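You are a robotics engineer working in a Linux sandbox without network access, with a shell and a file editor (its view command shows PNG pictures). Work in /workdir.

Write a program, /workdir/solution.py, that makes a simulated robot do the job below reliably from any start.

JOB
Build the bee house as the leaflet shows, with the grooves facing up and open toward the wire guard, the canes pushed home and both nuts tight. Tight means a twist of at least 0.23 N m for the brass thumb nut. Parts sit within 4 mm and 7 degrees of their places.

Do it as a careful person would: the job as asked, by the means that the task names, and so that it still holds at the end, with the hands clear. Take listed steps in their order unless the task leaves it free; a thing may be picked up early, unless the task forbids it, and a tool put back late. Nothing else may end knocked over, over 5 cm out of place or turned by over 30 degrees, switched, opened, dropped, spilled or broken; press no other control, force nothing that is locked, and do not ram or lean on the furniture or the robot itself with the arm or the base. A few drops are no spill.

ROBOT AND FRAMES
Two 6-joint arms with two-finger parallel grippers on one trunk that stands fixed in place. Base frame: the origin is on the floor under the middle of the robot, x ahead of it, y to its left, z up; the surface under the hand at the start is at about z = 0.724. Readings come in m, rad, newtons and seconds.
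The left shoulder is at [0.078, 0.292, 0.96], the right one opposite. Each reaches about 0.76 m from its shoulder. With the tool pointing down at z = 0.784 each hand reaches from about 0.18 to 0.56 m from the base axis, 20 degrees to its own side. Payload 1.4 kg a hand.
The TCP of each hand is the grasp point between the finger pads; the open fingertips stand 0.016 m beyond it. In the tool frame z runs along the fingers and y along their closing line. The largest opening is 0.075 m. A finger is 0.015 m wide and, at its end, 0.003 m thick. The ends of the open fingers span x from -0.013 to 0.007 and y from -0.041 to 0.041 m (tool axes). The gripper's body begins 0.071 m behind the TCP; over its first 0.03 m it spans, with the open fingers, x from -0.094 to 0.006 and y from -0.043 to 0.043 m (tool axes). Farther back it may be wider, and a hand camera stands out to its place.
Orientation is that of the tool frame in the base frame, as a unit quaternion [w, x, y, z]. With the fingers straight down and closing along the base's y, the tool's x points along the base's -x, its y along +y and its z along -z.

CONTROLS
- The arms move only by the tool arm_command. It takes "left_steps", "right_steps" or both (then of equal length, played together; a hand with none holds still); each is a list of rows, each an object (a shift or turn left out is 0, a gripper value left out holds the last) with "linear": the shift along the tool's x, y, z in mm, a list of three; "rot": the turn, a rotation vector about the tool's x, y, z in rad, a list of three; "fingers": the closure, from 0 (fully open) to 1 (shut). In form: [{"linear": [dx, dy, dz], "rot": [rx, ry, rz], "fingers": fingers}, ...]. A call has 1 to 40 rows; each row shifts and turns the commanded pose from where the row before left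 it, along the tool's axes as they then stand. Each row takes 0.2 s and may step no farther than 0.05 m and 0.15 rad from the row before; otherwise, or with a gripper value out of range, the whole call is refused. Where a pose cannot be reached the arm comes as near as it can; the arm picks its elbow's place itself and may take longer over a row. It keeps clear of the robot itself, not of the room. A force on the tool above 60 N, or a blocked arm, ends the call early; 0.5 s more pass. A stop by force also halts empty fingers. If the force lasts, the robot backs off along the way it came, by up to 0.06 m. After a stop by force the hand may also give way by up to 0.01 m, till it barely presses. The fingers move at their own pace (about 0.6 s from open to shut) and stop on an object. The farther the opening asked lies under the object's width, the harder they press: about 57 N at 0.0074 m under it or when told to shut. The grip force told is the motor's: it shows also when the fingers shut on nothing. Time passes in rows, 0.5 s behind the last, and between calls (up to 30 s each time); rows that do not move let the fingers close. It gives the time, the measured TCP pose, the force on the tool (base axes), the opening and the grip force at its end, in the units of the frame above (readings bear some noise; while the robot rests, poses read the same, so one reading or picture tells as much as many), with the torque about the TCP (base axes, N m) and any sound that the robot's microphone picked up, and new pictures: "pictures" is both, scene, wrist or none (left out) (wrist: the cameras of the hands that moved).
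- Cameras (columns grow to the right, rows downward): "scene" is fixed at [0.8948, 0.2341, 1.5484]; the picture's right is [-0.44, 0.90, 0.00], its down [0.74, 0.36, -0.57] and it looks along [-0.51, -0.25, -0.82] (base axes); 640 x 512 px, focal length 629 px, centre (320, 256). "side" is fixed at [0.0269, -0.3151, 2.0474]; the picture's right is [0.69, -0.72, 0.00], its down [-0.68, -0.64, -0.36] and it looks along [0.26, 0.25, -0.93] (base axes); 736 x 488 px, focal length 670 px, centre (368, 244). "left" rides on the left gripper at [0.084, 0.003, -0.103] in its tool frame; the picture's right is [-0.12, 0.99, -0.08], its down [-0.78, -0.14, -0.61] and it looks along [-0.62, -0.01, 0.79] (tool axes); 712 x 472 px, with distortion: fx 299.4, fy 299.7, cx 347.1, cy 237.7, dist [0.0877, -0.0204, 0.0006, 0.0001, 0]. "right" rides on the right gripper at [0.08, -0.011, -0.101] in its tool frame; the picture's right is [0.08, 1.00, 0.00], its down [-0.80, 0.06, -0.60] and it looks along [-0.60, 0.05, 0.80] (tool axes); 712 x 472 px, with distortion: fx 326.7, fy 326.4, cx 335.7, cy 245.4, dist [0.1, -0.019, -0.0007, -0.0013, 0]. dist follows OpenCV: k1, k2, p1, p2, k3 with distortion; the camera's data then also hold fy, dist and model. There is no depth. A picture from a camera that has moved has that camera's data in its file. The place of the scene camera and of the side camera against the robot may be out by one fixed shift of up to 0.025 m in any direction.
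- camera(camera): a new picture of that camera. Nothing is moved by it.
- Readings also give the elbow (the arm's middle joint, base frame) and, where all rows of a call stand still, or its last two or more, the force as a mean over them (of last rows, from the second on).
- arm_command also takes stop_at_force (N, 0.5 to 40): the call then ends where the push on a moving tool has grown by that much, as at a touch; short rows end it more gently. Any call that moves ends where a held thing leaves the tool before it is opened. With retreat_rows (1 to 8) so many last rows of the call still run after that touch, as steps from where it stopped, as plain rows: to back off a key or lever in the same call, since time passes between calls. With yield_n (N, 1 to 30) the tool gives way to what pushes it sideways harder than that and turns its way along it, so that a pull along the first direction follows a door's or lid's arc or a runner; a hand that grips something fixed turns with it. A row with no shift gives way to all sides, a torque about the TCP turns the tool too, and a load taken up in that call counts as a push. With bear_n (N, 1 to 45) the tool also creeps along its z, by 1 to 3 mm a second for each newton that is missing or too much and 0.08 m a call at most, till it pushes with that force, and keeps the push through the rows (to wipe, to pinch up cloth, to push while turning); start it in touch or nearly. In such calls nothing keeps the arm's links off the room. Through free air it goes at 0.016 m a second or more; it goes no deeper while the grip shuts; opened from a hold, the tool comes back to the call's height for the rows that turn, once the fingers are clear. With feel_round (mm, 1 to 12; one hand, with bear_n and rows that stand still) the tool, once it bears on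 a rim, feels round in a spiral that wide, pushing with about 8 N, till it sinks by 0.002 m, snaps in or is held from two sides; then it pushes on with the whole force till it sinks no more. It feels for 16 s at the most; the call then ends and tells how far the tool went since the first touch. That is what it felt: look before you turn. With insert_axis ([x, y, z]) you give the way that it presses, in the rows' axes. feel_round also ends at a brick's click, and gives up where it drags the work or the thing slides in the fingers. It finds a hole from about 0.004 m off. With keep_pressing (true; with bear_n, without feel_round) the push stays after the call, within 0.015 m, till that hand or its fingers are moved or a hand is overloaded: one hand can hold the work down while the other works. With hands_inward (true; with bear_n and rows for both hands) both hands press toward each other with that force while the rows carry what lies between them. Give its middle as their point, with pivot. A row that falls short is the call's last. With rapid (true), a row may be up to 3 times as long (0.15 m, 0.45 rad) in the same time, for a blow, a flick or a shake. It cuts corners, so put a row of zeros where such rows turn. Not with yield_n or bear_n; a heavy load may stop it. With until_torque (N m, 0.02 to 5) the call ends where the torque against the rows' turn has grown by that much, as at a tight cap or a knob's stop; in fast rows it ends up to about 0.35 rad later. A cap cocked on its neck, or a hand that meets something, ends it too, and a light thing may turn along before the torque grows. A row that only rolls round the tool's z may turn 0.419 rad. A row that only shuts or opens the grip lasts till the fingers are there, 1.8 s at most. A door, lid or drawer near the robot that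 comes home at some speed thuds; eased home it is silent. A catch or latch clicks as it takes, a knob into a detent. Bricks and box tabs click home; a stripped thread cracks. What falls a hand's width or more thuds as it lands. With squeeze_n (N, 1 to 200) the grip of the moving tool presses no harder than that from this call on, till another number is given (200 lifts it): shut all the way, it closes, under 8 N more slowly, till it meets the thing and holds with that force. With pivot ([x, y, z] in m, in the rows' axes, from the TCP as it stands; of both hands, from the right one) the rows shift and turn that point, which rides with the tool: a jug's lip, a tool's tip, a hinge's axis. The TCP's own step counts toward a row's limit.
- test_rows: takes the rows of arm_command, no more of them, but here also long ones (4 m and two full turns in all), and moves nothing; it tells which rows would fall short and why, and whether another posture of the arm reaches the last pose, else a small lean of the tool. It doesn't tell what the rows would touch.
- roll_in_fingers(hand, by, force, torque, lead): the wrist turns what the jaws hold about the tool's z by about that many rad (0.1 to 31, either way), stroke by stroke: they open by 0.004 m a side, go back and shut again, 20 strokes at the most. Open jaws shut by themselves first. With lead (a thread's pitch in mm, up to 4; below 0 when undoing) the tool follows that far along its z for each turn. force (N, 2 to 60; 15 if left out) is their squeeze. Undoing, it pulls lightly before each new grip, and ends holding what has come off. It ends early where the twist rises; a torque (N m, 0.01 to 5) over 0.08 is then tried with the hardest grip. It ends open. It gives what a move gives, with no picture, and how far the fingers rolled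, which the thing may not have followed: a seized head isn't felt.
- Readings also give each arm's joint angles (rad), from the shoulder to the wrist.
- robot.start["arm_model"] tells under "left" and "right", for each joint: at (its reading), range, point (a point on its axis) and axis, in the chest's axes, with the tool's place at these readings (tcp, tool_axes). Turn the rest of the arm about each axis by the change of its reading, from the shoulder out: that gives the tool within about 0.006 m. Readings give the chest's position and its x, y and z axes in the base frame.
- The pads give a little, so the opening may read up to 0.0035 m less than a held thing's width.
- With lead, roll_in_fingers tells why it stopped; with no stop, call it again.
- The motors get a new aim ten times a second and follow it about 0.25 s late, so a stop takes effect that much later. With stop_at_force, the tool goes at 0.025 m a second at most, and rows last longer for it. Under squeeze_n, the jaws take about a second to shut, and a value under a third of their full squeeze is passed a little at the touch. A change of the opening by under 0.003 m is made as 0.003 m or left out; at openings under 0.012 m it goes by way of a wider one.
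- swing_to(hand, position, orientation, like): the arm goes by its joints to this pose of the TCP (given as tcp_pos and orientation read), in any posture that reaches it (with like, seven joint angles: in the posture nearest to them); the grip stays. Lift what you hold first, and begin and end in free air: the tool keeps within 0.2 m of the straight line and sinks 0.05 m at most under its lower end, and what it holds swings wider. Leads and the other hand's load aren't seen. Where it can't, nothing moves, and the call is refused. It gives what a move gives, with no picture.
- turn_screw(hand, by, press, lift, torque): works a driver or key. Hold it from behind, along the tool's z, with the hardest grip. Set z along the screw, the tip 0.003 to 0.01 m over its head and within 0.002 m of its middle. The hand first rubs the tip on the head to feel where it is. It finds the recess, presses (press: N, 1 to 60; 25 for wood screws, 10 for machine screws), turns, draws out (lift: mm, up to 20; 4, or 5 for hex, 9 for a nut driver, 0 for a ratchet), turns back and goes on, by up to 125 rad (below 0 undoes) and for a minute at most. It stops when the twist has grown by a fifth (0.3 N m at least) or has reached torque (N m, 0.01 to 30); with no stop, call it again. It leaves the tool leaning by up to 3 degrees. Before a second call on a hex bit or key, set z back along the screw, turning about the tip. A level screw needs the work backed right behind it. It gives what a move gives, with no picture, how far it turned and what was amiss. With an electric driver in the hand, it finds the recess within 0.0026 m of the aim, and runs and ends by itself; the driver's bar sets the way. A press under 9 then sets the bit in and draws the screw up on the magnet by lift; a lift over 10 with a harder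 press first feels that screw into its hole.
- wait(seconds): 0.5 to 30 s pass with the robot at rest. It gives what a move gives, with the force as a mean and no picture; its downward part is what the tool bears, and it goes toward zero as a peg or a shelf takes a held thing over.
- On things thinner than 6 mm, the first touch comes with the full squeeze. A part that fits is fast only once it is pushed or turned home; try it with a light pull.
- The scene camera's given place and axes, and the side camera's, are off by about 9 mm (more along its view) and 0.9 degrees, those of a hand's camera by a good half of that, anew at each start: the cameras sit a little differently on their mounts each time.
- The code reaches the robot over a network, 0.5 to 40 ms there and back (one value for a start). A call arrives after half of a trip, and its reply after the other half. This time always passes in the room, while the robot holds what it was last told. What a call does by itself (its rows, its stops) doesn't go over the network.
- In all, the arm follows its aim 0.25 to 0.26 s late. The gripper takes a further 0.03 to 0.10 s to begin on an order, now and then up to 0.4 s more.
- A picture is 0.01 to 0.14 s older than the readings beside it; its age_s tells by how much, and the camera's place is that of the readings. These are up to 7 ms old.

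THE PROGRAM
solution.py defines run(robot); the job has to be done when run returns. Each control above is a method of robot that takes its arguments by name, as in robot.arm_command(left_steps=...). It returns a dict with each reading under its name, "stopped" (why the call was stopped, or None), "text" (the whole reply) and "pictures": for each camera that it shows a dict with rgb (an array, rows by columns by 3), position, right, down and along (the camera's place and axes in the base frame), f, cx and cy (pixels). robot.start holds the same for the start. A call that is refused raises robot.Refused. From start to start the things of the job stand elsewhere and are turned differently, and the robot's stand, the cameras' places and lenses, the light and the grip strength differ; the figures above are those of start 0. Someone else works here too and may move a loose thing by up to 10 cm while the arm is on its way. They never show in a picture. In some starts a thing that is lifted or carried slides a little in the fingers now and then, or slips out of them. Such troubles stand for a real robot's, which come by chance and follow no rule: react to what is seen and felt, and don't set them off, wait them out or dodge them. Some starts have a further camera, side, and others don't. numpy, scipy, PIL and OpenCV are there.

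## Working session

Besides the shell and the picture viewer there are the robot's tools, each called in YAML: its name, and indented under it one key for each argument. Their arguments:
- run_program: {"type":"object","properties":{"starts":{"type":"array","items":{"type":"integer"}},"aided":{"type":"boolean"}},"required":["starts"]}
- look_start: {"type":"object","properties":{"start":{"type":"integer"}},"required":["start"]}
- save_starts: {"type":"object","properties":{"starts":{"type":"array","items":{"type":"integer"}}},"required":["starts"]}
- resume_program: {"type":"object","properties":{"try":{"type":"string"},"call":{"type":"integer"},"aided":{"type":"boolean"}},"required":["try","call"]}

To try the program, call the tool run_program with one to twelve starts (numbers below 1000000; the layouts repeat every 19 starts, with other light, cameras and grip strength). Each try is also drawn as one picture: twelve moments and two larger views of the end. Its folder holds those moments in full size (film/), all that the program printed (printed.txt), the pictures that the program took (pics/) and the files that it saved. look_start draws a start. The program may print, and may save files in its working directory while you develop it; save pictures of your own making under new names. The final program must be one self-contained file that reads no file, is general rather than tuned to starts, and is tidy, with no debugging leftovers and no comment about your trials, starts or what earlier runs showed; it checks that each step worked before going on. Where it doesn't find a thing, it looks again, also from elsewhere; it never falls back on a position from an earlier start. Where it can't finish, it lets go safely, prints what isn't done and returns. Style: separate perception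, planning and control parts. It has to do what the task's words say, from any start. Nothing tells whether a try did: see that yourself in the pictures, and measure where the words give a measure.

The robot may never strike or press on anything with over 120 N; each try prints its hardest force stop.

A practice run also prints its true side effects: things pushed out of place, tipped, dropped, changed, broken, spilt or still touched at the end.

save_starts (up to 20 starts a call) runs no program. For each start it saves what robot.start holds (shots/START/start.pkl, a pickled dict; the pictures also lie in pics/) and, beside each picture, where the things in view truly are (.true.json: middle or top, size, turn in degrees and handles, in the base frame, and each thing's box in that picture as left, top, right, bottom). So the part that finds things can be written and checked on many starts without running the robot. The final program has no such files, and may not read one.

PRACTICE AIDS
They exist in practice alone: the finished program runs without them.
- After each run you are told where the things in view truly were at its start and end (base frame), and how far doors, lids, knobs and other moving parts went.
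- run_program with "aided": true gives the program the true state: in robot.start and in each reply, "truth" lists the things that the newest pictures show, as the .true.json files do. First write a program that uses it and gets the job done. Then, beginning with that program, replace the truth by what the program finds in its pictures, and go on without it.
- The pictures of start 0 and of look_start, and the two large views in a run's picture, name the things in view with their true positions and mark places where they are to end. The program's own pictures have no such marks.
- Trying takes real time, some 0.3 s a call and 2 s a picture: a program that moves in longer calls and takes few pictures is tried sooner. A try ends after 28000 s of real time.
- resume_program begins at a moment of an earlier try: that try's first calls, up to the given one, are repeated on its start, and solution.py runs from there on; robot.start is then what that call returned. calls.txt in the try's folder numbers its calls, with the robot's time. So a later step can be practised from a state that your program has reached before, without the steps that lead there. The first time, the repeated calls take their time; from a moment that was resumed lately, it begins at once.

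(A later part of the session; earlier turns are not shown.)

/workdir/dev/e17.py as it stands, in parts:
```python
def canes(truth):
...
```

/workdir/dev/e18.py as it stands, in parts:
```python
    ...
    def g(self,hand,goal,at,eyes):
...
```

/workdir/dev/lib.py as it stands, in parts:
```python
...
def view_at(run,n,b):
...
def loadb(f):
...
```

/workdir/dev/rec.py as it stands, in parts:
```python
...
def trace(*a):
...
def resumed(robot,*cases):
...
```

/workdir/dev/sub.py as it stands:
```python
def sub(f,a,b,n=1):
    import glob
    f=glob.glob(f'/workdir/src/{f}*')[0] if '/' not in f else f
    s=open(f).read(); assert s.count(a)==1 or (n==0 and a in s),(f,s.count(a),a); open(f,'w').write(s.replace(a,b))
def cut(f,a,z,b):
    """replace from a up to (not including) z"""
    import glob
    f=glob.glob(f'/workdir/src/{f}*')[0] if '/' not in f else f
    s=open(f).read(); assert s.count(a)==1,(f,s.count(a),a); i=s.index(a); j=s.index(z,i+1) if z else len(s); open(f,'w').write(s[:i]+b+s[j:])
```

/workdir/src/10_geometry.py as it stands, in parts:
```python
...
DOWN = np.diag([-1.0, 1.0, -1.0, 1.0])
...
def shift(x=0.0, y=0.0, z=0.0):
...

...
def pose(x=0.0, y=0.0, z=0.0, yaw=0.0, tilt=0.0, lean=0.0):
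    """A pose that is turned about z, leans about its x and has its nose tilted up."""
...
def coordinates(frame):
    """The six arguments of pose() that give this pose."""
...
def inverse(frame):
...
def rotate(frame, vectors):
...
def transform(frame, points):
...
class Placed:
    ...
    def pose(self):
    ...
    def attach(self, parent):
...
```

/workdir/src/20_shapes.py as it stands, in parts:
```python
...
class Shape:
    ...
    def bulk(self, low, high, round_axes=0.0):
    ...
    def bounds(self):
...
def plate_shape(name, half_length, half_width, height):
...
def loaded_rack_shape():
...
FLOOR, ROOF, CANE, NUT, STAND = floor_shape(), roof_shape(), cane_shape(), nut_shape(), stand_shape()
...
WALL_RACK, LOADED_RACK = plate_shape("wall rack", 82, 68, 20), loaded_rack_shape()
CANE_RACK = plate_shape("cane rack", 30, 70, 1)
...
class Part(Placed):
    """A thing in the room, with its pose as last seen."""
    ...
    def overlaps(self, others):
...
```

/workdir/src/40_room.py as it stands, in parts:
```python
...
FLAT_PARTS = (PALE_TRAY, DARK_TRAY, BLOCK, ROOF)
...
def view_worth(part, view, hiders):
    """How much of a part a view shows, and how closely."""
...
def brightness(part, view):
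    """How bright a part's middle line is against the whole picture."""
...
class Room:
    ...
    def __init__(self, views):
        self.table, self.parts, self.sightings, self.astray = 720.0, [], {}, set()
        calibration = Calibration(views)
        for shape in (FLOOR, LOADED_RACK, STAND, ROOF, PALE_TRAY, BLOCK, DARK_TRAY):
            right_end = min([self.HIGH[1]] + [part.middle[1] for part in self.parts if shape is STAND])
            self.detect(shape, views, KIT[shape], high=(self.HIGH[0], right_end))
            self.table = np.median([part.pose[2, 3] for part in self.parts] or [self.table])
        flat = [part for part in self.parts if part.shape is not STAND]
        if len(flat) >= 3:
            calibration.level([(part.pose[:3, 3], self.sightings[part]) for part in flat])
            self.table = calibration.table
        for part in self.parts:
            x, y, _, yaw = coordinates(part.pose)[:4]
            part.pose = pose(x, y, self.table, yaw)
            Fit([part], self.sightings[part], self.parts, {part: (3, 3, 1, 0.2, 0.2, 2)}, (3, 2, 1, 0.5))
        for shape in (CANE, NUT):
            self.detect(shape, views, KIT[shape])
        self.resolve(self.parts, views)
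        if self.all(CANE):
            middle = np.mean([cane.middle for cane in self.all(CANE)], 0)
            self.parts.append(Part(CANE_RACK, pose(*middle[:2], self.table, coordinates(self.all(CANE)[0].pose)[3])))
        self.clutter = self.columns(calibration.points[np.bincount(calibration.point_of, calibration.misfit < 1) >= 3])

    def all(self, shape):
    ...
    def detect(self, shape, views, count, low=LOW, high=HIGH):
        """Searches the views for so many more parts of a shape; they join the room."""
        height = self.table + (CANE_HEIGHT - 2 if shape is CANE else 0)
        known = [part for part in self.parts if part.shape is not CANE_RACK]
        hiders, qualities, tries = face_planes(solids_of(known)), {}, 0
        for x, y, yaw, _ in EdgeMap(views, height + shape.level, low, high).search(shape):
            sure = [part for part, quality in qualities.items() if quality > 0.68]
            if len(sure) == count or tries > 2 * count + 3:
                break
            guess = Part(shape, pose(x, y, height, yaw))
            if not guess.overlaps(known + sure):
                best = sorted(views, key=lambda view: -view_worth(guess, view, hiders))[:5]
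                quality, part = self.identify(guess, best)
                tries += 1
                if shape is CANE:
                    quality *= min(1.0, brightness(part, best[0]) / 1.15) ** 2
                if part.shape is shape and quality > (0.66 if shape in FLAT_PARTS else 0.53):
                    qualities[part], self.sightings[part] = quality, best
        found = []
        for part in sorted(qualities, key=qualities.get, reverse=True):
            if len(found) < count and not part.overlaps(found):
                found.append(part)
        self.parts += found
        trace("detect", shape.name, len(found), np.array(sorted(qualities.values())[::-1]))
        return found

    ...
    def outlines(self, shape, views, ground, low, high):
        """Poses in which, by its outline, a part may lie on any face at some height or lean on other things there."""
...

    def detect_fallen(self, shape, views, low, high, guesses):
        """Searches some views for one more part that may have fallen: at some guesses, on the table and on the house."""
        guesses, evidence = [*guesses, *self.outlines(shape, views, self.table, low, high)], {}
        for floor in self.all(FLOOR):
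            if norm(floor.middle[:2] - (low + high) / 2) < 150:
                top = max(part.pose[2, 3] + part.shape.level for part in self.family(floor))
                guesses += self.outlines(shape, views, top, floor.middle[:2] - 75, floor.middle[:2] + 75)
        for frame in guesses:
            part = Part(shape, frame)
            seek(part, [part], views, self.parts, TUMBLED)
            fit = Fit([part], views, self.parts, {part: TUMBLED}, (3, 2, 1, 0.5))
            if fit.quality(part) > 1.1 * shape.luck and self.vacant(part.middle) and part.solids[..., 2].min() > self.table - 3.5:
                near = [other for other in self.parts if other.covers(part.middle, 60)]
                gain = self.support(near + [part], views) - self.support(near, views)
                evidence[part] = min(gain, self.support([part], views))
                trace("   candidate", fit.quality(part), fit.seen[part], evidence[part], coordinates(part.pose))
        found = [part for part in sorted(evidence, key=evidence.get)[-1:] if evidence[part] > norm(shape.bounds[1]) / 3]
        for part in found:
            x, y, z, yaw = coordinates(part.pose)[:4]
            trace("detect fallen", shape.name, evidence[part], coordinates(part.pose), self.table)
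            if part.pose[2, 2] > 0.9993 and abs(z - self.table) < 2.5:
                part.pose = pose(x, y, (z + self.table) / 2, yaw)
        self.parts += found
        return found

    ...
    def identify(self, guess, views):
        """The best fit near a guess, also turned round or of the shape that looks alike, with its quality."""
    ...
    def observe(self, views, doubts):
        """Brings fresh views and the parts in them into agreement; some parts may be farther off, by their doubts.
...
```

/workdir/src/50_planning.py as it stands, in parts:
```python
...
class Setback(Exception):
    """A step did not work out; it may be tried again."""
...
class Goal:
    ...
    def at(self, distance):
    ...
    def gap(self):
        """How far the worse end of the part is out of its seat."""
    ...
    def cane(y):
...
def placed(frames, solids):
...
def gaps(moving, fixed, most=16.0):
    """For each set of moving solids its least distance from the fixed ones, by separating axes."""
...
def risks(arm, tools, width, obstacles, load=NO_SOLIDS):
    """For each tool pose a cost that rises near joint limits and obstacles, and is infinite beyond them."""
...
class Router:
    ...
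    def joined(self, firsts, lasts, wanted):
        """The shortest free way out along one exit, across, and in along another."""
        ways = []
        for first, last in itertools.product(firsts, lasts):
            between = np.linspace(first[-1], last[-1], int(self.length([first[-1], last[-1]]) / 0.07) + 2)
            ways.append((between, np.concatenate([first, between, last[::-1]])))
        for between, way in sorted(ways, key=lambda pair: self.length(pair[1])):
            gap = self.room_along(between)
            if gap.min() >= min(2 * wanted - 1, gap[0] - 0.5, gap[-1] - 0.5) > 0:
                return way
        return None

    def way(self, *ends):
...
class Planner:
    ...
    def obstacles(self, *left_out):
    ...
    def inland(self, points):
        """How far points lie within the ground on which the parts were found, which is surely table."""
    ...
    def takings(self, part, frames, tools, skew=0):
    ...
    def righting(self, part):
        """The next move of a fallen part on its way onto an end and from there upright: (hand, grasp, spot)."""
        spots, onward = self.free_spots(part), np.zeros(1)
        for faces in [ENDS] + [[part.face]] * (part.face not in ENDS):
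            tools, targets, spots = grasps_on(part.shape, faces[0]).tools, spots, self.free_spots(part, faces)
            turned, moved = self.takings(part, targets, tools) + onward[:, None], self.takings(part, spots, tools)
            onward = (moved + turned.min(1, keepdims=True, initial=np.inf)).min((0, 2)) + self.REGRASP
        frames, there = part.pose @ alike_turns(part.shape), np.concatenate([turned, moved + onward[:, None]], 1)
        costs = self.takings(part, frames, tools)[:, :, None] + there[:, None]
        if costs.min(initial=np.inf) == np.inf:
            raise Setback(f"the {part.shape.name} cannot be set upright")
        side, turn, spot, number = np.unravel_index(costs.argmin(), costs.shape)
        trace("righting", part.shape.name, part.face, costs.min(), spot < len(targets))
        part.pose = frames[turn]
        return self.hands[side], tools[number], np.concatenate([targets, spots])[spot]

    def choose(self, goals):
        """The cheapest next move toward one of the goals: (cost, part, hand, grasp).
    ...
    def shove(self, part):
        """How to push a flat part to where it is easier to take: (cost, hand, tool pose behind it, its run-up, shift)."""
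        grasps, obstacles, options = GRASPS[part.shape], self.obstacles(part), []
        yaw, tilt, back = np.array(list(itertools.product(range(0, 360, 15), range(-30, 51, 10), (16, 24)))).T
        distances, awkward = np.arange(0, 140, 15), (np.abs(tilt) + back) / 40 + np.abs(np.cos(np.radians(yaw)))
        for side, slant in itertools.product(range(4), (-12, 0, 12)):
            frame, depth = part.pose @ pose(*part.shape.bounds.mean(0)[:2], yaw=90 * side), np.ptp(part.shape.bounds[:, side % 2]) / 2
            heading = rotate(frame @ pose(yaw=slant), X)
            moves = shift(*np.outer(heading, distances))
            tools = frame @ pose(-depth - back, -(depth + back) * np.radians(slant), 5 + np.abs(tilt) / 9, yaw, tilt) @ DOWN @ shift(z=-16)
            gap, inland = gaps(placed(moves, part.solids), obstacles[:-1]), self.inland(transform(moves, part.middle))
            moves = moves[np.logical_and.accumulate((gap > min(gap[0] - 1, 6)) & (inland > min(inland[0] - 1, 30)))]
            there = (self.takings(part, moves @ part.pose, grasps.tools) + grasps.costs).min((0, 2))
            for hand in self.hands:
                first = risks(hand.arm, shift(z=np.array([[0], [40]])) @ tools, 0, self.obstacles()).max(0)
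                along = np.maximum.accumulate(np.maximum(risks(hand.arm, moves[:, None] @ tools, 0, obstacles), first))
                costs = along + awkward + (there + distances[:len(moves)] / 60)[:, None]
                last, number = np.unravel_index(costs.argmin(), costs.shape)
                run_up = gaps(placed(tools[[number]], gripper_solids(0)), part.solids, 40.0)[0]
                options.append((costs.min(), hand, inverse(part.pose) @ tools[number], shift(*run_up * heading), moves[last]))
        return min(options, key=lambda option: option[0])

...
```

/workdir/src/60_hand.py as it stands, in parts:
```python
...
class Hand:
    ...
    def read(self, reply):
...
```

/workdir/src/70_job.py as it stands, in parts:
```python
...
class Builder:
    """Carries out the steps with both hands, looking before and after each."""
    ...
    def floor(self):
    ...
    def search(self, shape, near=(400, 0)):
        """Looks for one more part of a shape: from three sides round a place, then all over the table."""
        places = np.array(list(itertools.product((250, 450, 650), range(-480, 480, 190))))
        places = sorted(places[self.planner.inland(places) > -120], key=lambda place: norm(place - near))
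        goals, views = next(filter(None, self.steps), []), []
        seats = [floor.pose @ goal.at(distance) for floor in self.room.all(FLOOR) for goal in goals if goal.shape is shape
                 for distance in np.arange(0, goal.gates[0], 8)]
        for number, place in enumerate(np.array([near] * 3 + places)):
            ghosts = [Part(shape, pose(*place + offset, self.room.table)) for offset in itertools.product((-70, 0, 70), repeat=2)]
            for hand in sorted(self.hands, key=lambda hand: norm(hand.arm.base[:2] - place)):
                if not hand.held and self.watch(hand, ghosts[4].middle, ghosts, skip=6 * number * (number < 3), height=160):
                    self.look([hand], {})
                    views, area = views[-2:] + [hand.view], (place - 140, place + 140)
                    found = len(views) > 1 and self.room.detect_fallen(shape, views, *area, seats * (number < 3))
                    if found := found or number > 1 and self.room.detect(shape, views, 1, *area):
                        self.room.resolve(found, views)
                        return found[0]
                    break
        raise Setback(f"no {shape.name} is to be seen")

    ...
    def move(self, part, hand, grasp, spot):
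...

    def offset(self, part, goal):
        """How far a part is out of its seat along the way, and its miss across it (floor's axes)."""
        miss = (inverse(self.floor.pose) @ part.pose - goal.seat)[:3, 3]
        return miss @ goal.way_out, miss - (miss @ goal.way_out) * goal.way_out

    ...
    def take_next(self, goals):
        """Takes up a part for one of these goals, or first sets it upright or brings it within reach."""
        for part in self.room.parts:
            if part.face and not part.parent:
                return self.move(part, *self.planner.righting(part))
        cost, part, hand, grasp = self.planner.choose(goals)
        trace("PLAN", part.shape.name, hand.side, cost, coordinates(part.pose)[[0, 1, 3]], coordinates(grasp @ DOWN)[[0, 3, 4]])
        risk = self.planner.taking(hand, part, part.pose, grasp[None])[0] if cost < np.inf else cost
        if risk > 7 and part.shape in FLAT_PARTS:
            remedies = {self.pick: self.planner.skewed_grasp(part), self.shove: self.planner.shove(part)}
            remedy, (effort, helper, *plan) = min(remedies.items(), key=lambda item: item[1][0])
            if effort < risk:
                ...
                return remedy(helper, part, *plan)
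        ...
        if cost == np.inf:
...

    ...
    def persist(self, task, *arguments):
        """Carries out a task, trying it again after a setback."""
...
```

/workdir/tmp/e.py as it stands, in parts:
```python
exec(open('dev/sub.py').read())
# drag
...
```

```bash
cd /workdir && cat > tmp/ed.py <<'E'
exec(open('dev/sub.py').read())
sub('40','''            if not guess.overlaps(known + sure):
                best = sorted(views, key=lambda view: -view_worth(guess, view, hiders))[:5]
                quality, part = self.identify(guess, best)
                tries += 1
                if shape is CANE:
                    quality *= min(1.0, brightness(part, best[0]) / 1.15) ** 2
                if part.shape is shape and quality > (0.66 if shape in FLAT_PARTS else 0.53):
                    qualities[part], self.sightings[part] = quality, best
''','''            if not guess.overlaps(known + sure):
                best = sorted(views, key=lambda view: -view_worth(guess, view, hiders))[:5]
                quality, part = self.identify(guess, best)
                # The gaps between planks have the outline of a cane; they are many, but dark.
                tries += 0.1 if shape is CANE else 1
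                if shape is CANE:
                    quality *= min(1.0, brightness(part, best[0]) / 1.15) ** 2
                if part.shape is shape and quality > (0.66 if shape in FLAT_PARTS else 0.53):
                    qualities[part], self.sightings[part] = quality, best
''')
E
python3 tmp/ed.py; ./ov 069_start177 1 o0308_l:300:300:1200:900; grep -h "SETBACK the grasp of the cane" runs/0[56]*/trace.txt | wc -l;  grep -h "PLAN cane [lr]" runs/06*/trace.txt | sed 's/.*\] \[//' | awk '{print int($1/8)*8}' | sort -n | uniq -c
```

```text
11
     51 -40
     10 -32
      4 -8
      2 32
     53 40
```

View /workdir/tmp/a.png

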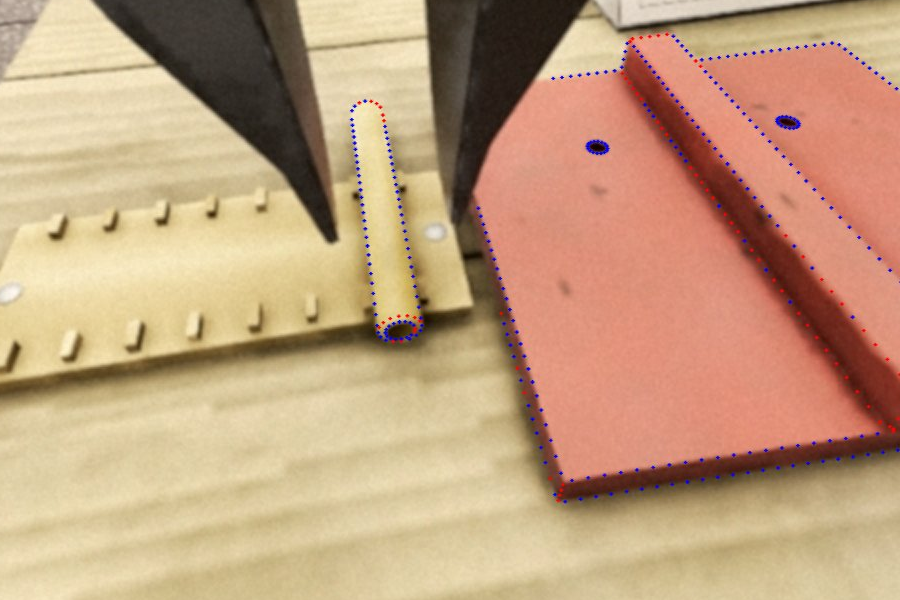

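```bash
cd /workdir && sed -n '/^def plate_shape/,/^class Placed/p' src/20_shapes.py; grep -n "may_lie(" src/20_shapes.py; ./ov 069_start180 0.5 o0079_l o0079_r o0080_l o0080_r o0081_l o0081_r 2>&1 | tail -1; ls runs/069_start180/o008[0-2]* runs/069_start180/o0079* runs/069_start178/o009[4-6]* runs/069_start174/o020[2-4]*
```

```text
def plate_shape(name, half_length, half_width, height):
    shape = Shape(name, height, symmetry=2)
    shape.box((-half_length, -half_width, 0), (half_length, half_width, height))
    return shape


RACK_SLOTS, RACK_BOTTOM, CANE_HEIGHT = (-56.0, -28.0, 0.0, 28.0, 56.0), 5.7, 12.0


def loaded_rack_shape():
    shape = plate_shape("loaded wall rack", 82, 68, 20)
    shape.level = RACK_BOTTOM + 90
    for y, half_length in zip(RACK_SLOTS, (49.5, 72.7, 49.5, 72.7, 49.5)):
        shape.box((-half_length, y - 3.85, 20), (half_length, y + 3.85, shape.level))
    return shape


def stand_shape():
    """A leaflet stand from behind, with its frame in the left end of its foot."""
    shape = Shape("leaflet stand", 3.0)
    shape.line((-95, 84, 3), (-95, -80, 3), Z, dark=-X)
    shape.line((-95, 84, 3), (85, 84, 3), Z, dark=Y)
    shape.line((-80, 1, 3), (60, 1, 3), Z, weight=0.5)
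    shape.bulk((-95, -337, 0), (95, 84, 3))
    board = corners((91, -337, 0), (97, 84, 310)) - 180 * np.outer(CORNERS[:, 2], X)
    gussets = corners((-85, -255, 0), (93, 3, 215)) + np.outer(CORNERS[:, 2] * (52 - 175 * CORNERS[:, 0]), X)
    shape.solids = np.concatenate([shape.solids, [board, gussets]])
    return shape


FLOOR, ROOF, CANE, NUT, STAND = floor_shape(), roof_shape(), cane_shape(), nut_shape(), stand_shape()
PALE_TRAY = layer_shape("pale tray", 16.0, [(8.15, 16.9, 40.1)])
DARK_TRAY = layer_shape("dark tray", 16.0, [(6.15, 10.85, 40.6), (14.15, 18.85, 40.6)])
BLOCK = layer_shape("cane block", 24.0, hue=(-1.0, 0))
SHORT_WALL, LONG_WALL = wall_shape("short wall", 49.6), wall_shape("long wall", 72.7)
GUARD = wall_shape("wire guard", 72.7, wired=True)
WALLS = SHORT_WALL, LONG_WALL, GUARD
WALL_RACK, LOADED_RACK = plate_shape("wall rack", 82, 68, 20), loaded_rack_shape()
CANE_RACK = plate_shape("cane rack", 30, 70, 1)


def gripper_solids(width):
    """The fingers and the body of the gripper in the tool frame."""
    sections = [(16, -8, 5.5, 3.5), (-13, -31, 7, 8.5), (-43, -66, 7, 21.5), (-57, -93, 7, 26.5), (-72, -94, 7, 26.5)]
    rims = np.array([[(x, thickness * side, z) for x in (far, near) for side in (0, 1)]
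                     for z, far, near, thickness in sections])
    finger = np.stack([rims[1:], rims[:-1]], 2).reshape(-1, 8, 3) + width / 2 * Y
    return np.concatenate([finger, finger * [1, -1, 1], [corners((-94, -44, -100), (7, 44, -70))]])


NO_SOLIDS = np.zeros((0, 8, 3))
WRIST_SOLIDS = np.array([corners((6, -16, -150), (85, 16, -106)), corners((-76, -30, -200), (6, 30, -100))])
CAMERA_SOLID = corners((-17, -14, -30), (17, 14, 2))
LINK_SOLIDS = {2: np.array([corners((0, -32, -5), (245, 32, 92))]),
               3: np.array([corners((-35, -46, -35), (105, 46, 40)), corners((32, -32, 35), (109, 32, 92))])}
CHEST_SOLID = corners((-100, -430, 792), (166, 430, 864))
BODY_SOLIDS = np.array([CHEST_SOLID] + [corners((5, y - 55, 864), (120, y + 55, 1000)) for y in (300, -300)])


class Part(Placed):
    """A thing in the room, with its pose as last seen."""

    def __init__(self, shape, frame):
        super().__init__(frame)
        self.shape = shape
        self.direction_proof, self.failed_grasps, self.cramped = 0.0, [], False

    @property
    def solids(self):
        return transform(self.pose, self.shape.solids)

    @property
    def edges(self):
        edges = self.shape.edges.copy()
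        edges["point"] = transform(self.pose, edges["point"])
        for name in ("tangent", "face", "other", "dark"):
            edges[name] = rotate(self.pose, edges[name])
        return edges

    @property
    def planes(self):
        return self.shape.planes @ inverse(self.pose)

    @property
    def middle(self):
        return transform(self.pose, self.shape.bounds.mean(0))

    @property
    def face(self):
        """Which of its shape's resting poses the part is nearest to; 0 is upright."""
        return int(np.argmax([rest[2, :3] @ self.pose[2, :3] for rest in self.shape.rests]))

    def covers(self, points, margin=0.0):
        """Which points lie within the part's outline, seen along its z."""
        local, (low, high) = transform(inverse(self.pose), points)[..., :2], self.shape.bounds[:, :2]
        return ((local > low - margin) & (local < high + margin)).all(-1)

    def overlaps(self, others):
        spots = transform(self.pose, np.outer([-0.6, 0, 0.6], X * self.shape.bounds[1, 0]))
        return any(other.covers(spots, 5).any() for other in others)


def solids_of(things, *left_out):
    return np.concatenate([NO_SOLIDS] + [thing.solids for thing in things if thing not in left_out])


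def lying(shape, rest):
    """A shape as it looks in one of its fallen poses."""
    edges = Part(shape, rest).edges
    upper = (np.maximum(edges["face"], edges["other"])[:, 2] > 0.5) | (edges["radius"] != 0)
    turned = Shape(shape.name, np.median(edges["point"][upper & (np.abs(edges["tangent"][:, 2]) < 0.1), 2]), hue=shape.hue)
    turned.edges = edges
    return turned


def assembly(base, parts):
    """The shape of a part together with those that it carries."""
    if parts == [base]:
        return base.shape
    parts = [Part(part.shape, inverse(base.pose) @ part.pose) for part in parts]
    roofed = any(part.shape is ROOF for part in parts)
    shape = Shape(base.shape.name, WALL_TOP + ROOF.level if roofed else base.shape.level)
    shape.edges, shape.solids = np.concatenate([part.edges for part in parts]), solids_of(parts)
    shape.boxes = base.shape.boxes
    return shape
93:    def may_lie(self, *leans):
141:    shape.may_lie(90, -90, *[180] * bool(grooves))
192:    shape.may_lie(180)
AttributeError: 'NoneType' object has no attribute 'shape'
runs/069_start174/o0202_r.jpg
runs/069_start174/o0203_r.jpg
runs/069_start174/o0204_r.jpg
runs/069_start178/o0094_r.jpg
runs/069_start178/o0095_r.jpg
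runs/069_start178/o0096_r.jpg
runs/069_start180/o0079_r.jpg
runs/069_start180/o0080_l.jpg
runs/069_start180/o0081_l.jpg
runs/069_start180/o0082_r.jpg
```

```bash
cd /workdir && python3 - <<'E'
import cv2,numpy as np
F=['180/o0079_r','180/o0080_l','180/o0081_l','178/o0094_r','178/o0095_r','174/o0202_r']
I=[cv2.resize(cv2.imread(f'runs/069_start{f}.jpg'),(600,398),interpolation=cv2.INTER_AREA) for f in F]
cv2.imwrite('tmp/a.png',np.vstack([np.hstack(I[:3]),np.hstack(I[3:])]))
E
```

```text
(no output)
```

View /workdir/tmp/a.png

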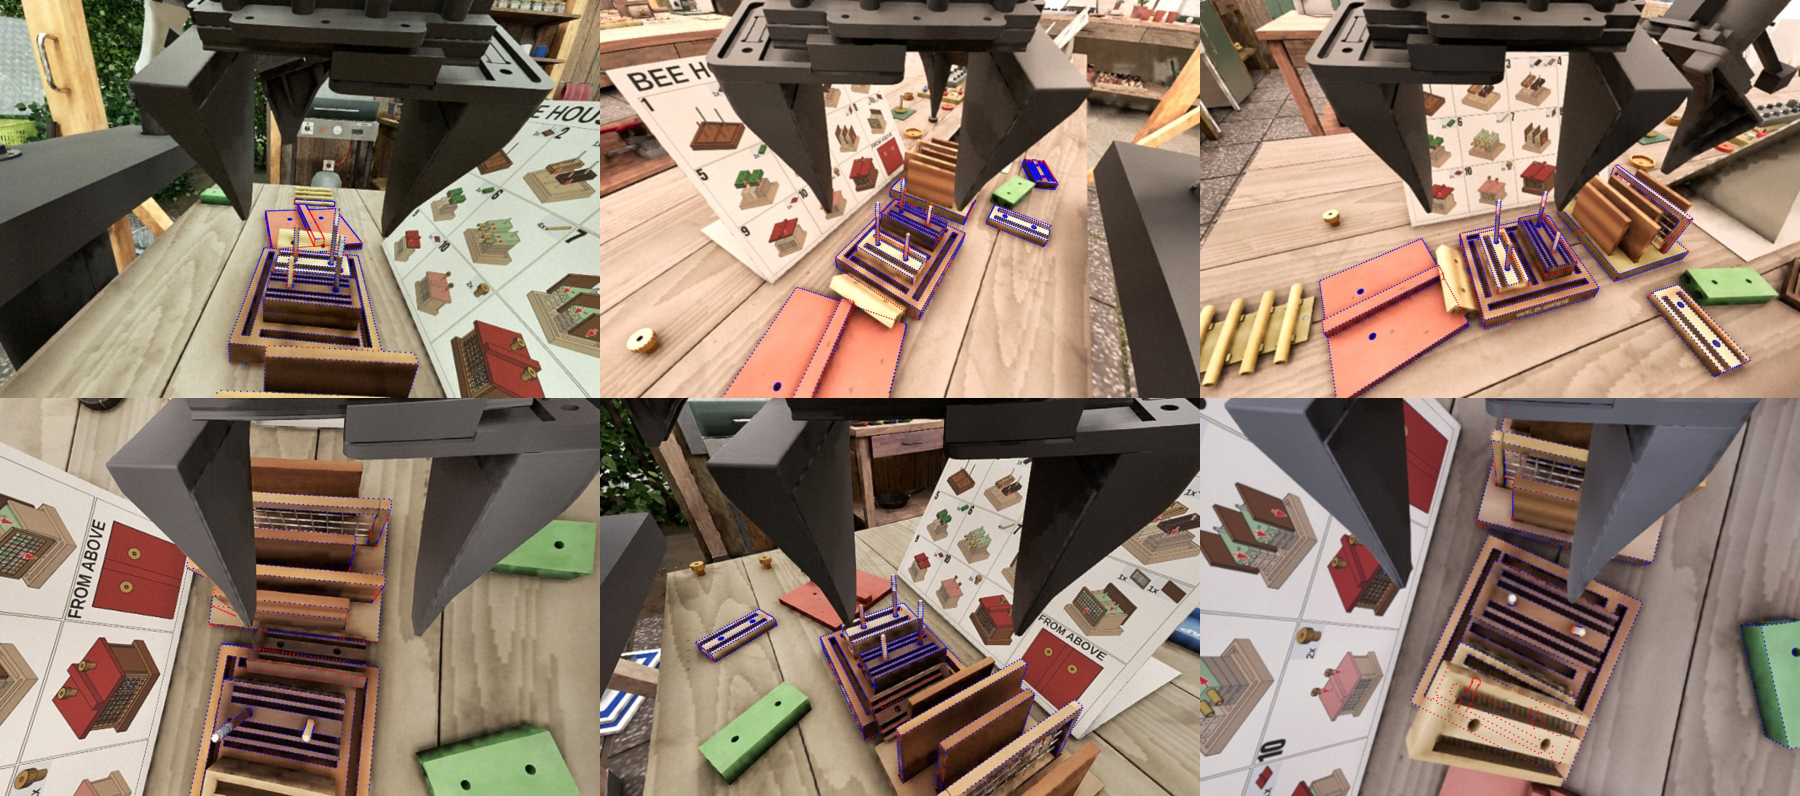

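```bash
cd /workdir && cat > tmp/ed.py <<'E'
exec(open('dev/sub.py').read())
sub('20','''CANE_RACK = plate_shape("cane rack", 30, 70, 1)
''','')
sub('20','WALL_RACK, LOADED_RACK = plate_shape("wall rack", 82, 68, 20), loaded_rack_shape()','WALL_RACK, LOADED_RACK, CANE_RACK = plate_shape("wall rack", 82, 68, 20), loaded_rack_shape(), cane_rack_shape()')
sub('20','''def stand_shape():''','''def cane_rack_shape():
    shape = plate_shape("cane rack", 30, 70, 1)
    for x in (-25, 25):
        shape.bulk((x - 2, -58, 0), (x + 2, 58, 10))
    return shape


def stand_shape():''')
sub('40','''        if self.all(CANE):
            middle = np.mean([cane.middle for cane in self.all(CANE)], 0)
            self.parts.append(Part(CANE_RACK, pose(*middle[:2], self.table, coordinates(self.all(CANE)[0].pose)[3])))
''','''        if canes := self.all(CANE):
            frame = pose(z=self.table, yaw=coordinates(canes[0].pose)[3])
            x, y, _ = np.median(transform(inverse(frame), [cane.middle for cane in canes]), 0)
            self.parts.append(Part(CANE_RACK, frame @ shift(x, y)))
''')
E
python3 tmp/ed.py; cat > tmp/d180.py <<'E'
exec(open('dev/lib.py').read())
run,st,calls={'180':(180,77,(79,80,81)),'178':(178,92,(94,95,96)),'174':(174,201,(202,203,204))}[sys.argv[1]]
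d=f'runs/069_start{run}';st=max(n for f in glob.glob(d+'/state*.pkl') for n in [int(f.split('state')[1][:-4])] if n<calls[0])
b=loadb(f'{d}/state{st}.pkl');R=b.room
part=[h.held for h in b.hands if h.held][0];near=part.middle[:2];R.parts.remove(part);V=[];shape=part.shape
for n in calls: v=view_at(f'069_start{run}',n,b);R.observe([v],{});V.append(v)
VERBOSE=True
goal=[g for g in next(filter(None,b.steps)) if g.shape is shape][0];t=time.time()
seats=[b.floor.pose@goal.at(d)@pose(tilt=t) for d in np.arange(0,goal.gates[0],8) for t in (0,-14,14)]
m=shape.bounds.mean(0)
G=[f@shift(*m)@pose(lean=a)@shift(*-m) for f in R.outlines(shape,V,R.table,near-140,near+140) for a in (-35,35)]
print(len(seats),len(G))
f=R.detect_fallen(shape,V,near-140,near+140,seats+G);print(time.time()-t)
if f:
    p=f[0];b.hands[0].held=b.hands[1].held=None;print(p.face)
    try: print(b.planner.righting(p)[0].side if p.face else b.planner.choose([goal])[0])
    except Setback as e: print(e)
E
for s in 180 178 174; do (OMP_NUM_THREADS=1 ./py tmp/d180.py $s > tmp/o$s.txt 2>&1 &) ; done; sleep 100; tail -n 8 tmp/o180.txt tmp/o178.txt tmp/o174.txt | cut -c1-150
```

```text
==> tmp/o180.txt <==
33 96
   candidate 0.7560735784207847 205.75379945364523 35.538410600632375 [421.38 -27.37 749.1   -6.44 178.9   45.72]
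   candidate 0.7708515085571146 199.8571697717542 37.96530868489333 [ 421.35  -27.34  749.16  173.57 -178.91  -45.85]
detect fallen pale tray 37.96530868489333 [ 421.35  -27.34  749.16  173.57 -178.91  -45.85] 720.5405743471305
27.662681579589844
4
the pale tray cannot be set upright

==> tmp/o178.txt <==
   candidate 0.8262358855230117 840.9403753270387 128.13127835252982 [443.84 -70.58 750.08   7.11   0.91  41.93]
   candidate 0.7872571478728724 837.1809716095488 165.88417430862154 [ 444.05  -71.    750.16 -173.02   -0.86  -40.98]
   candidate 0.7558886923753503 22.0 4.129367984220153 [ 480.31 -178.38  746.91 -173.12   -0.86   -4.63]
   candidate 0.6757061589002575 30.0 1.6165313094485896 [ 484.45 -177.82  746.96    6.44    2.74    4.71]
detect fallen dark tray 165.88417430862154 [ 444.05  -71.    750.16 -173.02   -0.86  -40.98] 721.2849143662237
36.896385192871094
0
inf

==> tmp/o174.txt <==
27 96
   candidate 0.8494943419911243 588.4484621835504 149.93696833552343 [471.68  -9.08 840.8  -11.23  29.49   0.03]
   candidate 0.849918101593571 588.4466772457482 150.14078619075747 [471.71  -9.04 840.8  -11.24  29.5    0.04]
   candidate 0.8522125868265638 588.318827361322 150.31766873387141 [471.72  -9.02 840.79 -11.24  29.49   0.03]
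detect fallen pale tray 150.31766873387141 [471.72  -9.02 840.79 -11.24  29.49   0.03] 728.9291329971476
36.32667684555054
0
-48.13401387663959
```

```bash
cd /workdir && cat > tmp/ed.py <<'E'
exec(open('dev/sub.py').read())
sub('40','''    def detect_fallen(self, shape, views, low, high, guesses):
        """Searches some views for one more part that may have fallen: at some guesses, on the table and on the house."""
''','''    def detect_fallen(self, shape, views, low, high, guesses, slanted):
        """Searches some views for one more part: at some guesses, on the table and on the house, if need be also slanted."""
''')
sub('40','''        for frame in guesses:
            part = Part(shape, frame)
''','''        middle = shift(*shape.bounds.mean(0))
        slants = pose(tilt=np.array([0, -20, 20, 0, 0]), lean=np.array([0, 0, 0, -35, 35]))[:5 if slanted else 1]
        for frame, slant in itertools.product(guesses, slants):
            part = Part(shape, frame @ middle @ slant @ inverse(middle))
''')
sub('70','''                    found = len(views) > 1 and self.room.detect_fallen(shape, views, *area, seats * (number < 3))
''','''                    found = len(views) > 1 and self.room.detect_fallen(
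                        shape, views, *area, seats * (number < 3), slanted=number == 2 and shape in FLAT_PARTS)
''')
sub('50','''        distances, awkward = np.arange(0, 140, 15), (np.abs(tilt) + back) / 40 + np.abs(np.cos(np.radians(yaw)))
        for side, slant in itertools.product(range(4), (-12, 0, 12)):
            frame, depth = part.pose @ pose(*part.shape.bounds.mean(0)[:2], yaw=90 * side), np.ptp(part.shape.bounds[:, side % 2]) / 2
''','''        distances, awkward = np.arange(0, 170, 15), (np.abs(tilt) + back) / 40 + np.abs(np.cos(np.radians(yaw)))
        level = pose(*part.middle[:2], self.room.table, coordinates(part.pose)[3])
        for side, slant in itertools.product(range(4), (-12, 0, 12)):
            frame = level @ pose(yaw=90 * side)
            depth = -transform(inverse(frame), part.solids)[..., 0].min()
''')
sub('50','''            there = (self.takings(part, moves @ part.pose, grasps.tools) + grasps.costs).min((0, 2))
''','''            ends = moves @ level @ shift(*-part.shape.bounds.mean(0)[:2])
            there = (self.takings(part, ends, grasps.tools) + grasps.costs).min((0, 2))
''')
sub('50','''        """The next move of a fallen part on its way onto an end and from there upright: (hand, grasp, spot)."""''',
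'''        """The next move (hand, grasp, spot) of a fallen part on its way onto an end and from there upright, or None."""''')
sub('50','''            raise Setback(f"the {part.shape.name} cannot be set upright")
''','''            return None
''')
sub('70','''                return self.move(part, *self.planner.righting(part))
''','''                return self.set_upright(part)
''')
sub('70','''    def offset(self, part, goal):''','''    def set_upright(self, part):
        """Takes a fallen part one move nearer to upright; where it cannot be grasped, it is pushed into the open."""
        if move := self.planner.righting(part):
            return self.move(part, *move)
        effort, hand, *plan = self.planner.shove(part)
        if effort == np.inf:
            raise Setback(f"the {part.shape.name} cannot be set upright")
        self.shove(hand, part, *plan)

    def offset(self, part, goal):''')
E
python3 tmp/ed.py; cat > tmp/d180.py <<'E'
exec(open('dev/lib.py').read())
for run,first,c in ((180,79,(421.35,-27.34,749.16,173.57,-178.91,-45.85)),(178,94,(444.05,-71.,750.16,-173.02,-0.86,-40.98))):
    d=f'runs/069_start{run}';st=max(n for f in glob.glob(d+'/state*.pkl') for n in [int(f.split('state')[1][:-4])] if n<first)
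    b=loadb(f'{d}/state{st}.pkl');R=b.room
    p=[h.held for h in b.hands if h.held][0];p.attach(None);p.pose=pose(*c);b.hands[0].held=b.hands[1].held=None
    e,h,t,r,m=b.planner.shove(p);print(st,p.face,e,h.side,coordinates(p.pose@t@DOWN),m[:2,3])
E
./py tmp/d180.py
```

```text
78 4 inf left [477.97 -41.87 742.73 173.57 -30.    -0.  ] [-0.  0.]
93 0 inf left [ 503.83  -82.89  743.47 -173.02  -30.     -0.  ] [-0.  0.]
```

```bash
cd /workdir && cat >> tmp/d180.py <<'E'
    level=pose(*p.middle[:2],R.table,coordinates(p.pose)[3])
    yaw, tilt, back = np.array(list(itertools.product(range(0, 360, 15), range(-30, 51, 10), (16, 24)))).T
    for h0 in (5,p.middle[2]-R.table-3):
      for side in (0,2):
        frame = level @ pose(yaw=90 * side);depth = -transform(inverse(frame), p.solids)[..., 0].min()
        tools = frame @ pose(-depth - back, 0, h0 + np.abs(tilt) / 9, yaw, tilt) @ DOWN @ shift(z=-16)
        moves = shift(*np.outer(rotate(frame,X), np.arange(0,170,15)))
        print(' ',h0,side,[risks(h.arm,tools,0,b.planner.obstacles()).min().round(1) for h in b.hands],gaps(placed(moves,p.solids),b.planner.obstacles(p)[:-1]))
E
./py tmp/d180.py
```

```text
78 4 inf left [477.97 -41.87 742.73 173.57 -30.    -0.  ] [-0.  0.]
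  5 0 [np.float64(0.3), np.float64(0.6)] [-0.97 -3.01 -3.3  -3.58 -3.87 -4.15 -4.44 -4.72  1.98 16.   16.   16.  ]
  5 2 [np.float64(0.2), np.float64(0.3)] [ -0.97   0.52   0.48   0.45   0.41   0.38  -4.98 -19.98 -29.33 -39.66 -44.78 -44.97]
  20.048120257515734 0 [np.float64(0.1), np.float64(0.2)] [-0.97 -3.01 -3.3  -3.58 -3.87 -4.15 -4.44 -4.72  1.98 16.   16.   16.  ]
  20.048120257515734 2 [np.float64(0.0), np.float64(0.0)] [ -0.97   0.52   0.48   0.45   0.41   0.38  -4.98 -19.98 -29.33 -39.66 -44.78 -44.97]
93 0 inf left [ 503.83  -82.89  743.47 -173.02  -30.     -0.  ] [-0.  0.]
  5 0 [np.float64(inf), np.float64(inf)] [ 0.17  0.23  0.28  0.34  0.4   0.46  0.52  0.58  4.9  16.   16.   16.  ]
  5 2 [np.float64(1.2), np.float64(1.3)] [  0.17   0.11   0.05  -0.01  -0.23  -0.45  -0.68  -0.9   -2.6  -17.37 -32.37 -37.61]
  31.913913647233585 0 [np.float64(9.8), np.float64(2.2)] [ 0.17  0.23  0.28  0.34  0.4   0.46  0.52  0.58  4.9  16.   16.   16.  ]
  31.913913647233585 2 [np.float64(0.0), np.float64(0.0)] [  0.17   0.11   0.05  -0.01  -0.23  -0.45  -0.68  -0.9   -2.6  -17.37 -32.37 -37.61]
```

```bash
cd /workdir && cat > tmp/ed.py <<'E'
exec(open('dev/sub.py').read())
sub('50','''        level = pose(*part.middle[:2], self.room.table, coordinates(part.pose)[3])
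''','''        level = pose(*part.middle[:2], self.room.table, coordinates(part.pose)[3])
        heights = max(part.middle[2] - self.room.table - 7, 5) + np.abs(tilt) / 9
''')
sub('50','np.radians(slant), 5 + np.abs(tilt) / 9, yaw, tilt)','np.radians(slant), heights, yaw, tilt)')
sub('50','''            moves = moves[np.logical_and.accumulate((gap > min(gap[0] - 1, 6)) & (inland > min(inland[0] - 1, 30)))]
''','''            least_gap = min(gap[0] - 1, 6) if gap[0] > 1 else gap[0] - 5
            moves = moves[np.logical_and.accumulate((gap > least_gap) & (inland > min(inland[0] - 1, 30)))]
''')
E
python3 tmp/ed.py; ./py tmp/d180.py | grep -v "^ "; cat > dev/e19.py <<'E'
def main(robot):
    b=resumed(robot,('069_start180',78),('069_start178',93),('069_start174',201),('067_start169',272),('067_start166',358))
    goals=next(filter(None,b.steps));Builder.PATIENCE=4
    try:
        b.persist(b.advance,goals);print('done')
    except Exception as e: print('Stopped',e);trace("Traceback", _tb.format_exc(-3))
E
./mk e19; ls runs/069_start174/state20*
```

```text
78 4 4.720620614654001 left [488.08 -23.58 753.85 -96.43  20.     0.  ] [-74.53   8.4 ]
93 0 17.222367012425696 right [507.34 -68.54 766.07   6.98  10.     0.  ] [-104.22  -12.76]
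2535 solution.py
runs/069_start174/state201.pkl
```

resume_program:
  try: "069_start180"
  call: 78

```text
start 180: the program ran to its end; ended at 443 s after 45 calls; force stops 0; side effects: none; picture: runs/070_start180/film.png
truly, at the start (base frame, m): bee house floor middle [0.424, -0.13, 0.78], turned -97.0 degrees; pale nest tray middle [0.259, -0.292, 0.725], turned -96.0 degrees; pale nest tray middle [0.265, 0.044, 0.725], turned -95.0 degrees; pale nest tray middle [0.247, -0.161, 0.725], turned 101.0 degrees; dark nest tray middle [0.256, 0.113, 0.725], turned -94.0 degrees; dark nest tray middle [0.232, -0.502, 0.725], turned 18.0 degrees; dark nest tray middle [0.249, -0.032, 0.725], turned 73.0 degrees; cane block middle [0.279, -0.387, 0.729], turned 160.0 degrees; cane block middle [0.242, 0.201, 0.729], turned -96.0 degrees; bamboo cane middle [0.471, 0.281, 0.729], turned -94.0 degrees; bamboo cane middle [0.468, 0.249, 0.729], turned -94.0 degrees; bamboo cane middle [0.466, 0.216, 0.729], turned -94.0 degrees; bamboo cane middle [0.464, 0.184, 0.729], turned -94.0 degrees; short wall middle [0.43, -0.268, 0.768], turned -4.0 degrees; long wall middle [0.428, -0.296, 0.768], turned -4.0 degrees; short wall middle [0.426, -0.324, 0.768], turned -4.0 degrees
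truly, at the end (base frame, m): bee house floor middle [0.424, -0.13, 0.78], turned -97.0 degrees; pale nest tray middle [0.259, -0.292, 0.725], turned -96.0 degrees; pale nest tray middle [0.431, -0.097, 0.751], turned -97.0 degrees; pale nest tray middle [0.431, -0.097, 0.767], turned -96.0 degrees; dark nest tray middle [0.423, -0.164, 0.751], turned -97.0 degrees; dark nest tray middle [0.232, -0.502, 0.725], turned 18.0 degrees; dark nest tray middle [0.423, -0.165, 0.767], turned -97.0 degrees; cane block middle [0.279, -0.387, 0.729], turned 160.0 degrees; cane block middle [0.242, 0.201, 0.729], turned -96.0 degrees; bamboo cane middle [0.471, 0.281, 0.729], turned -94.0 degrees; bamboo cane middle [0.468, 0.249, 0.729], turned -94.0 degrees; bamboo cane middle [0.466, 0.216, 0.729], turned -94.0 degrees; bamboo cane middle [0.464, 0.184, 0.729], turned -94.0 degrees; short wall middle [0.43, -0.268, 0.768], turned -4.0 degrees; long wall middle [0.428, -0.296, 0.768], turned -4.0 degrees; short wall middle [0.426, -0.324, 0.768], turned -4.0 degrees
done
real 256 in calls 155 calls 46
```

resume_program:
  try: "069_start178"
  call: 93

```text
start 178: the program ran to its end; ended at 1198 s after 92 calls; force stops 0; side effects: none; picture: runs/071_start178/film.png
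truly, at the start (base frame, m): bee house floor middle [0.452, 0.001, 0.784], turned -86.0 degrees; pale nest tray middle [0.266, 0.355, 0.729], turned 53.0 degrees; pale nest tray middle [0.293, 0.076, 0.729], turned -110.0 degrees; pale nest tray middle [0.26, 0.168, 0.729], turned -61.0 degrees; dark nest tray middle [0.257, 0.255, 0.729], turned -87.0 degrees; dark nest tray middle [0.282, -0.344, 0.729], turned 157.0 degrees; dark nest tray middle [0.279, -0.109, 0.729], turned -61.0 degrees; cane block middle [0.283, -0.224, 0.733], turned 92.0 degrees; cane block middle [0.283, -0.026, 0.733], turned 120.0 degrees; bamboo cane middle [0.42, 0.433, 0.733], turned -84.0 degrees; bamboo cane middle [0.423, 0.403, 0.733], turned -84.0 degrees; bamboo cane middle [0.426, 0.37, 0.733], turned -84.0 degrees; bamboo cane middle [0.429, 0.338, 0.733], turned -84.0 degrees; short wall middle [0.471, -0.114, 0.772], turned 6.0 degrees; long wall middle [0.474, -0.141, 0.772], turned 6.0 degrees; short wall middle [0.477, -0.169, 0.772], turned 6.0 degrees
truly, at the end (base frame, m): bee house floor middle [0.452, 0.001, 0.784], turned -86.0 degrees; pale nest tray middle [0.453, 0.035, 0.771], turned -86.0 degrees; pale nest tray middle [0.453, 0.035, 0.755], turned -86.0 degrees; pale nest tray middle [0.26, 0.168, 0.729], turned -61.0 degrees; dark nest tray middle [0.448, -0.086, 0.755], turned -84.0 degrees; dark nest tray middle [0.458, -0.033, 0.755], turned -86.0 degrees; dark nest tray middle [0.458, -0.033, 0.771], turned -86.0 degrees; cane block middle [0.283, -0.224, 0.733], turned 92.0 degrees; cane block middle [0.283, -0.026, 0.733], turned 120.0 degrees; bamboo cane middle [0.42, 0.433, 0.733], turned -84.0 degrees; bamboo cane middle [0.423, 0.403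, 0.733], turned -84.0 degrees; bamboo cane middle [0.426, 0.37, 0.733], turned -84.0 degrees; bamboo cane middle [0.429, 0.338, 0.733], turned -84.0 degrees; short wall middle [0.472, -0.118, 0.772], turned 6.0 degrees; long wall middle [0.474, -0.141, 0.772], turned 6.0 degrees; short wall middle [0.477, -0.169, 0.772], turned 6.0 degrees
Stopped no dark tray is to be seen
real 1042 in calls 508 calls 93
```

```bash
cd /workdir && ./tr 070_start180 | grep "SETB\|slid\|right[i]\|detect f\|PLAN" | cut -c1-140; ./tr 071_start178 | grep -v "worth\|trim" | head -14 | cut -c1-150; python3 - <<'E'
import cv2,numpy as np,glob
F=sorted(glob.glob('runs/071_start178/o*.jpg'))[:3]
I=[cv2.resize(cv2.imread(f),(600,398),interpolation=cv2.INTER_AREA) for f in F]
cv2.imwrite('tmp/a.png',np.hstack(I))
E
```

```text
3 detect fallen pale tray 38.67 [421.4 -27.3 749.1 173.6 -179.0 -45.8] 720.54
7    slid [1.0 0.50 -0.70] [349.1 -19.2 747.5 173.4 -179.0 -45.0]
10 detect fallen pale tray 55.92 [354.7 -17.4 747.3 174.5 -178.4 -29.5] 720.54
10 SETBACK the pale tray has been moved
10 righting pale tray 5 13.65 True
18 righting pale tray 2 0.39 True
27 PLAN pale tray right 1.25 [283.5 -143.8 -69.4] [0.00 -0.00 0.00]
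32 detect fallen pale tray 105.25 [260.6 -71.6 720.7 -69.1 -0.20 0.04] 720.54
32 SETBACK the pale tray has been moved
32 PLAN pale tray left 2.46 [260.6 -71.6 -69.1] [12.2 -0.00 40.0]
0 resumed 069_start178 93
1     look r [-1.7 1.6 -0.65] flor:0.81/354 daay:0.93/283 wird:0.81/109 loll:0.84/72 wack:0.80/96
2     look r [0.10 0.86 -0.25] flor:0.85/306 daay:0.92/275 wird:0.86/144 loll:0.86/135 shll:0.83/110
3     look r [-1.4 0.87 -0.45] flor:0.72/191 daay:0.92/161 loll:0.79/105 wird:0.86/105 shll:0.44/81
3    candidate 0.67 17.00 4.57 [482.5 -210.3 746.3 -145.9 26.6 86.6]
3 detect dark tray 0 []
4     look l [0.75 0.14 -0.46] flor:0.88/430 daay:0.85/248 paay:0.89/192 cack:0.89/139 roof:0.87/78
4 detect dark tray 0 []
5     look r [-0.32 1.1 -0.30] flor:0.87/233 daay:0.94/227 cack:0.89/137 paay:0.87/177 paay:0.91/161
5 detect dark tray 0 []
6     look r [0.58 1.8 -0.04] daay:0.93/213 wird:0.75/105 loll:0.88/71 flor:0.89/103 shll:0.85/61
6 detect dark tray 0 []
7     look l [0.89 -0.97 -0.84] flor:0.86/324 daay:0.86/275 paay:0.81/138 paay:0.82/158 cack:0.90/136
7 detect dark tray 0 []
```

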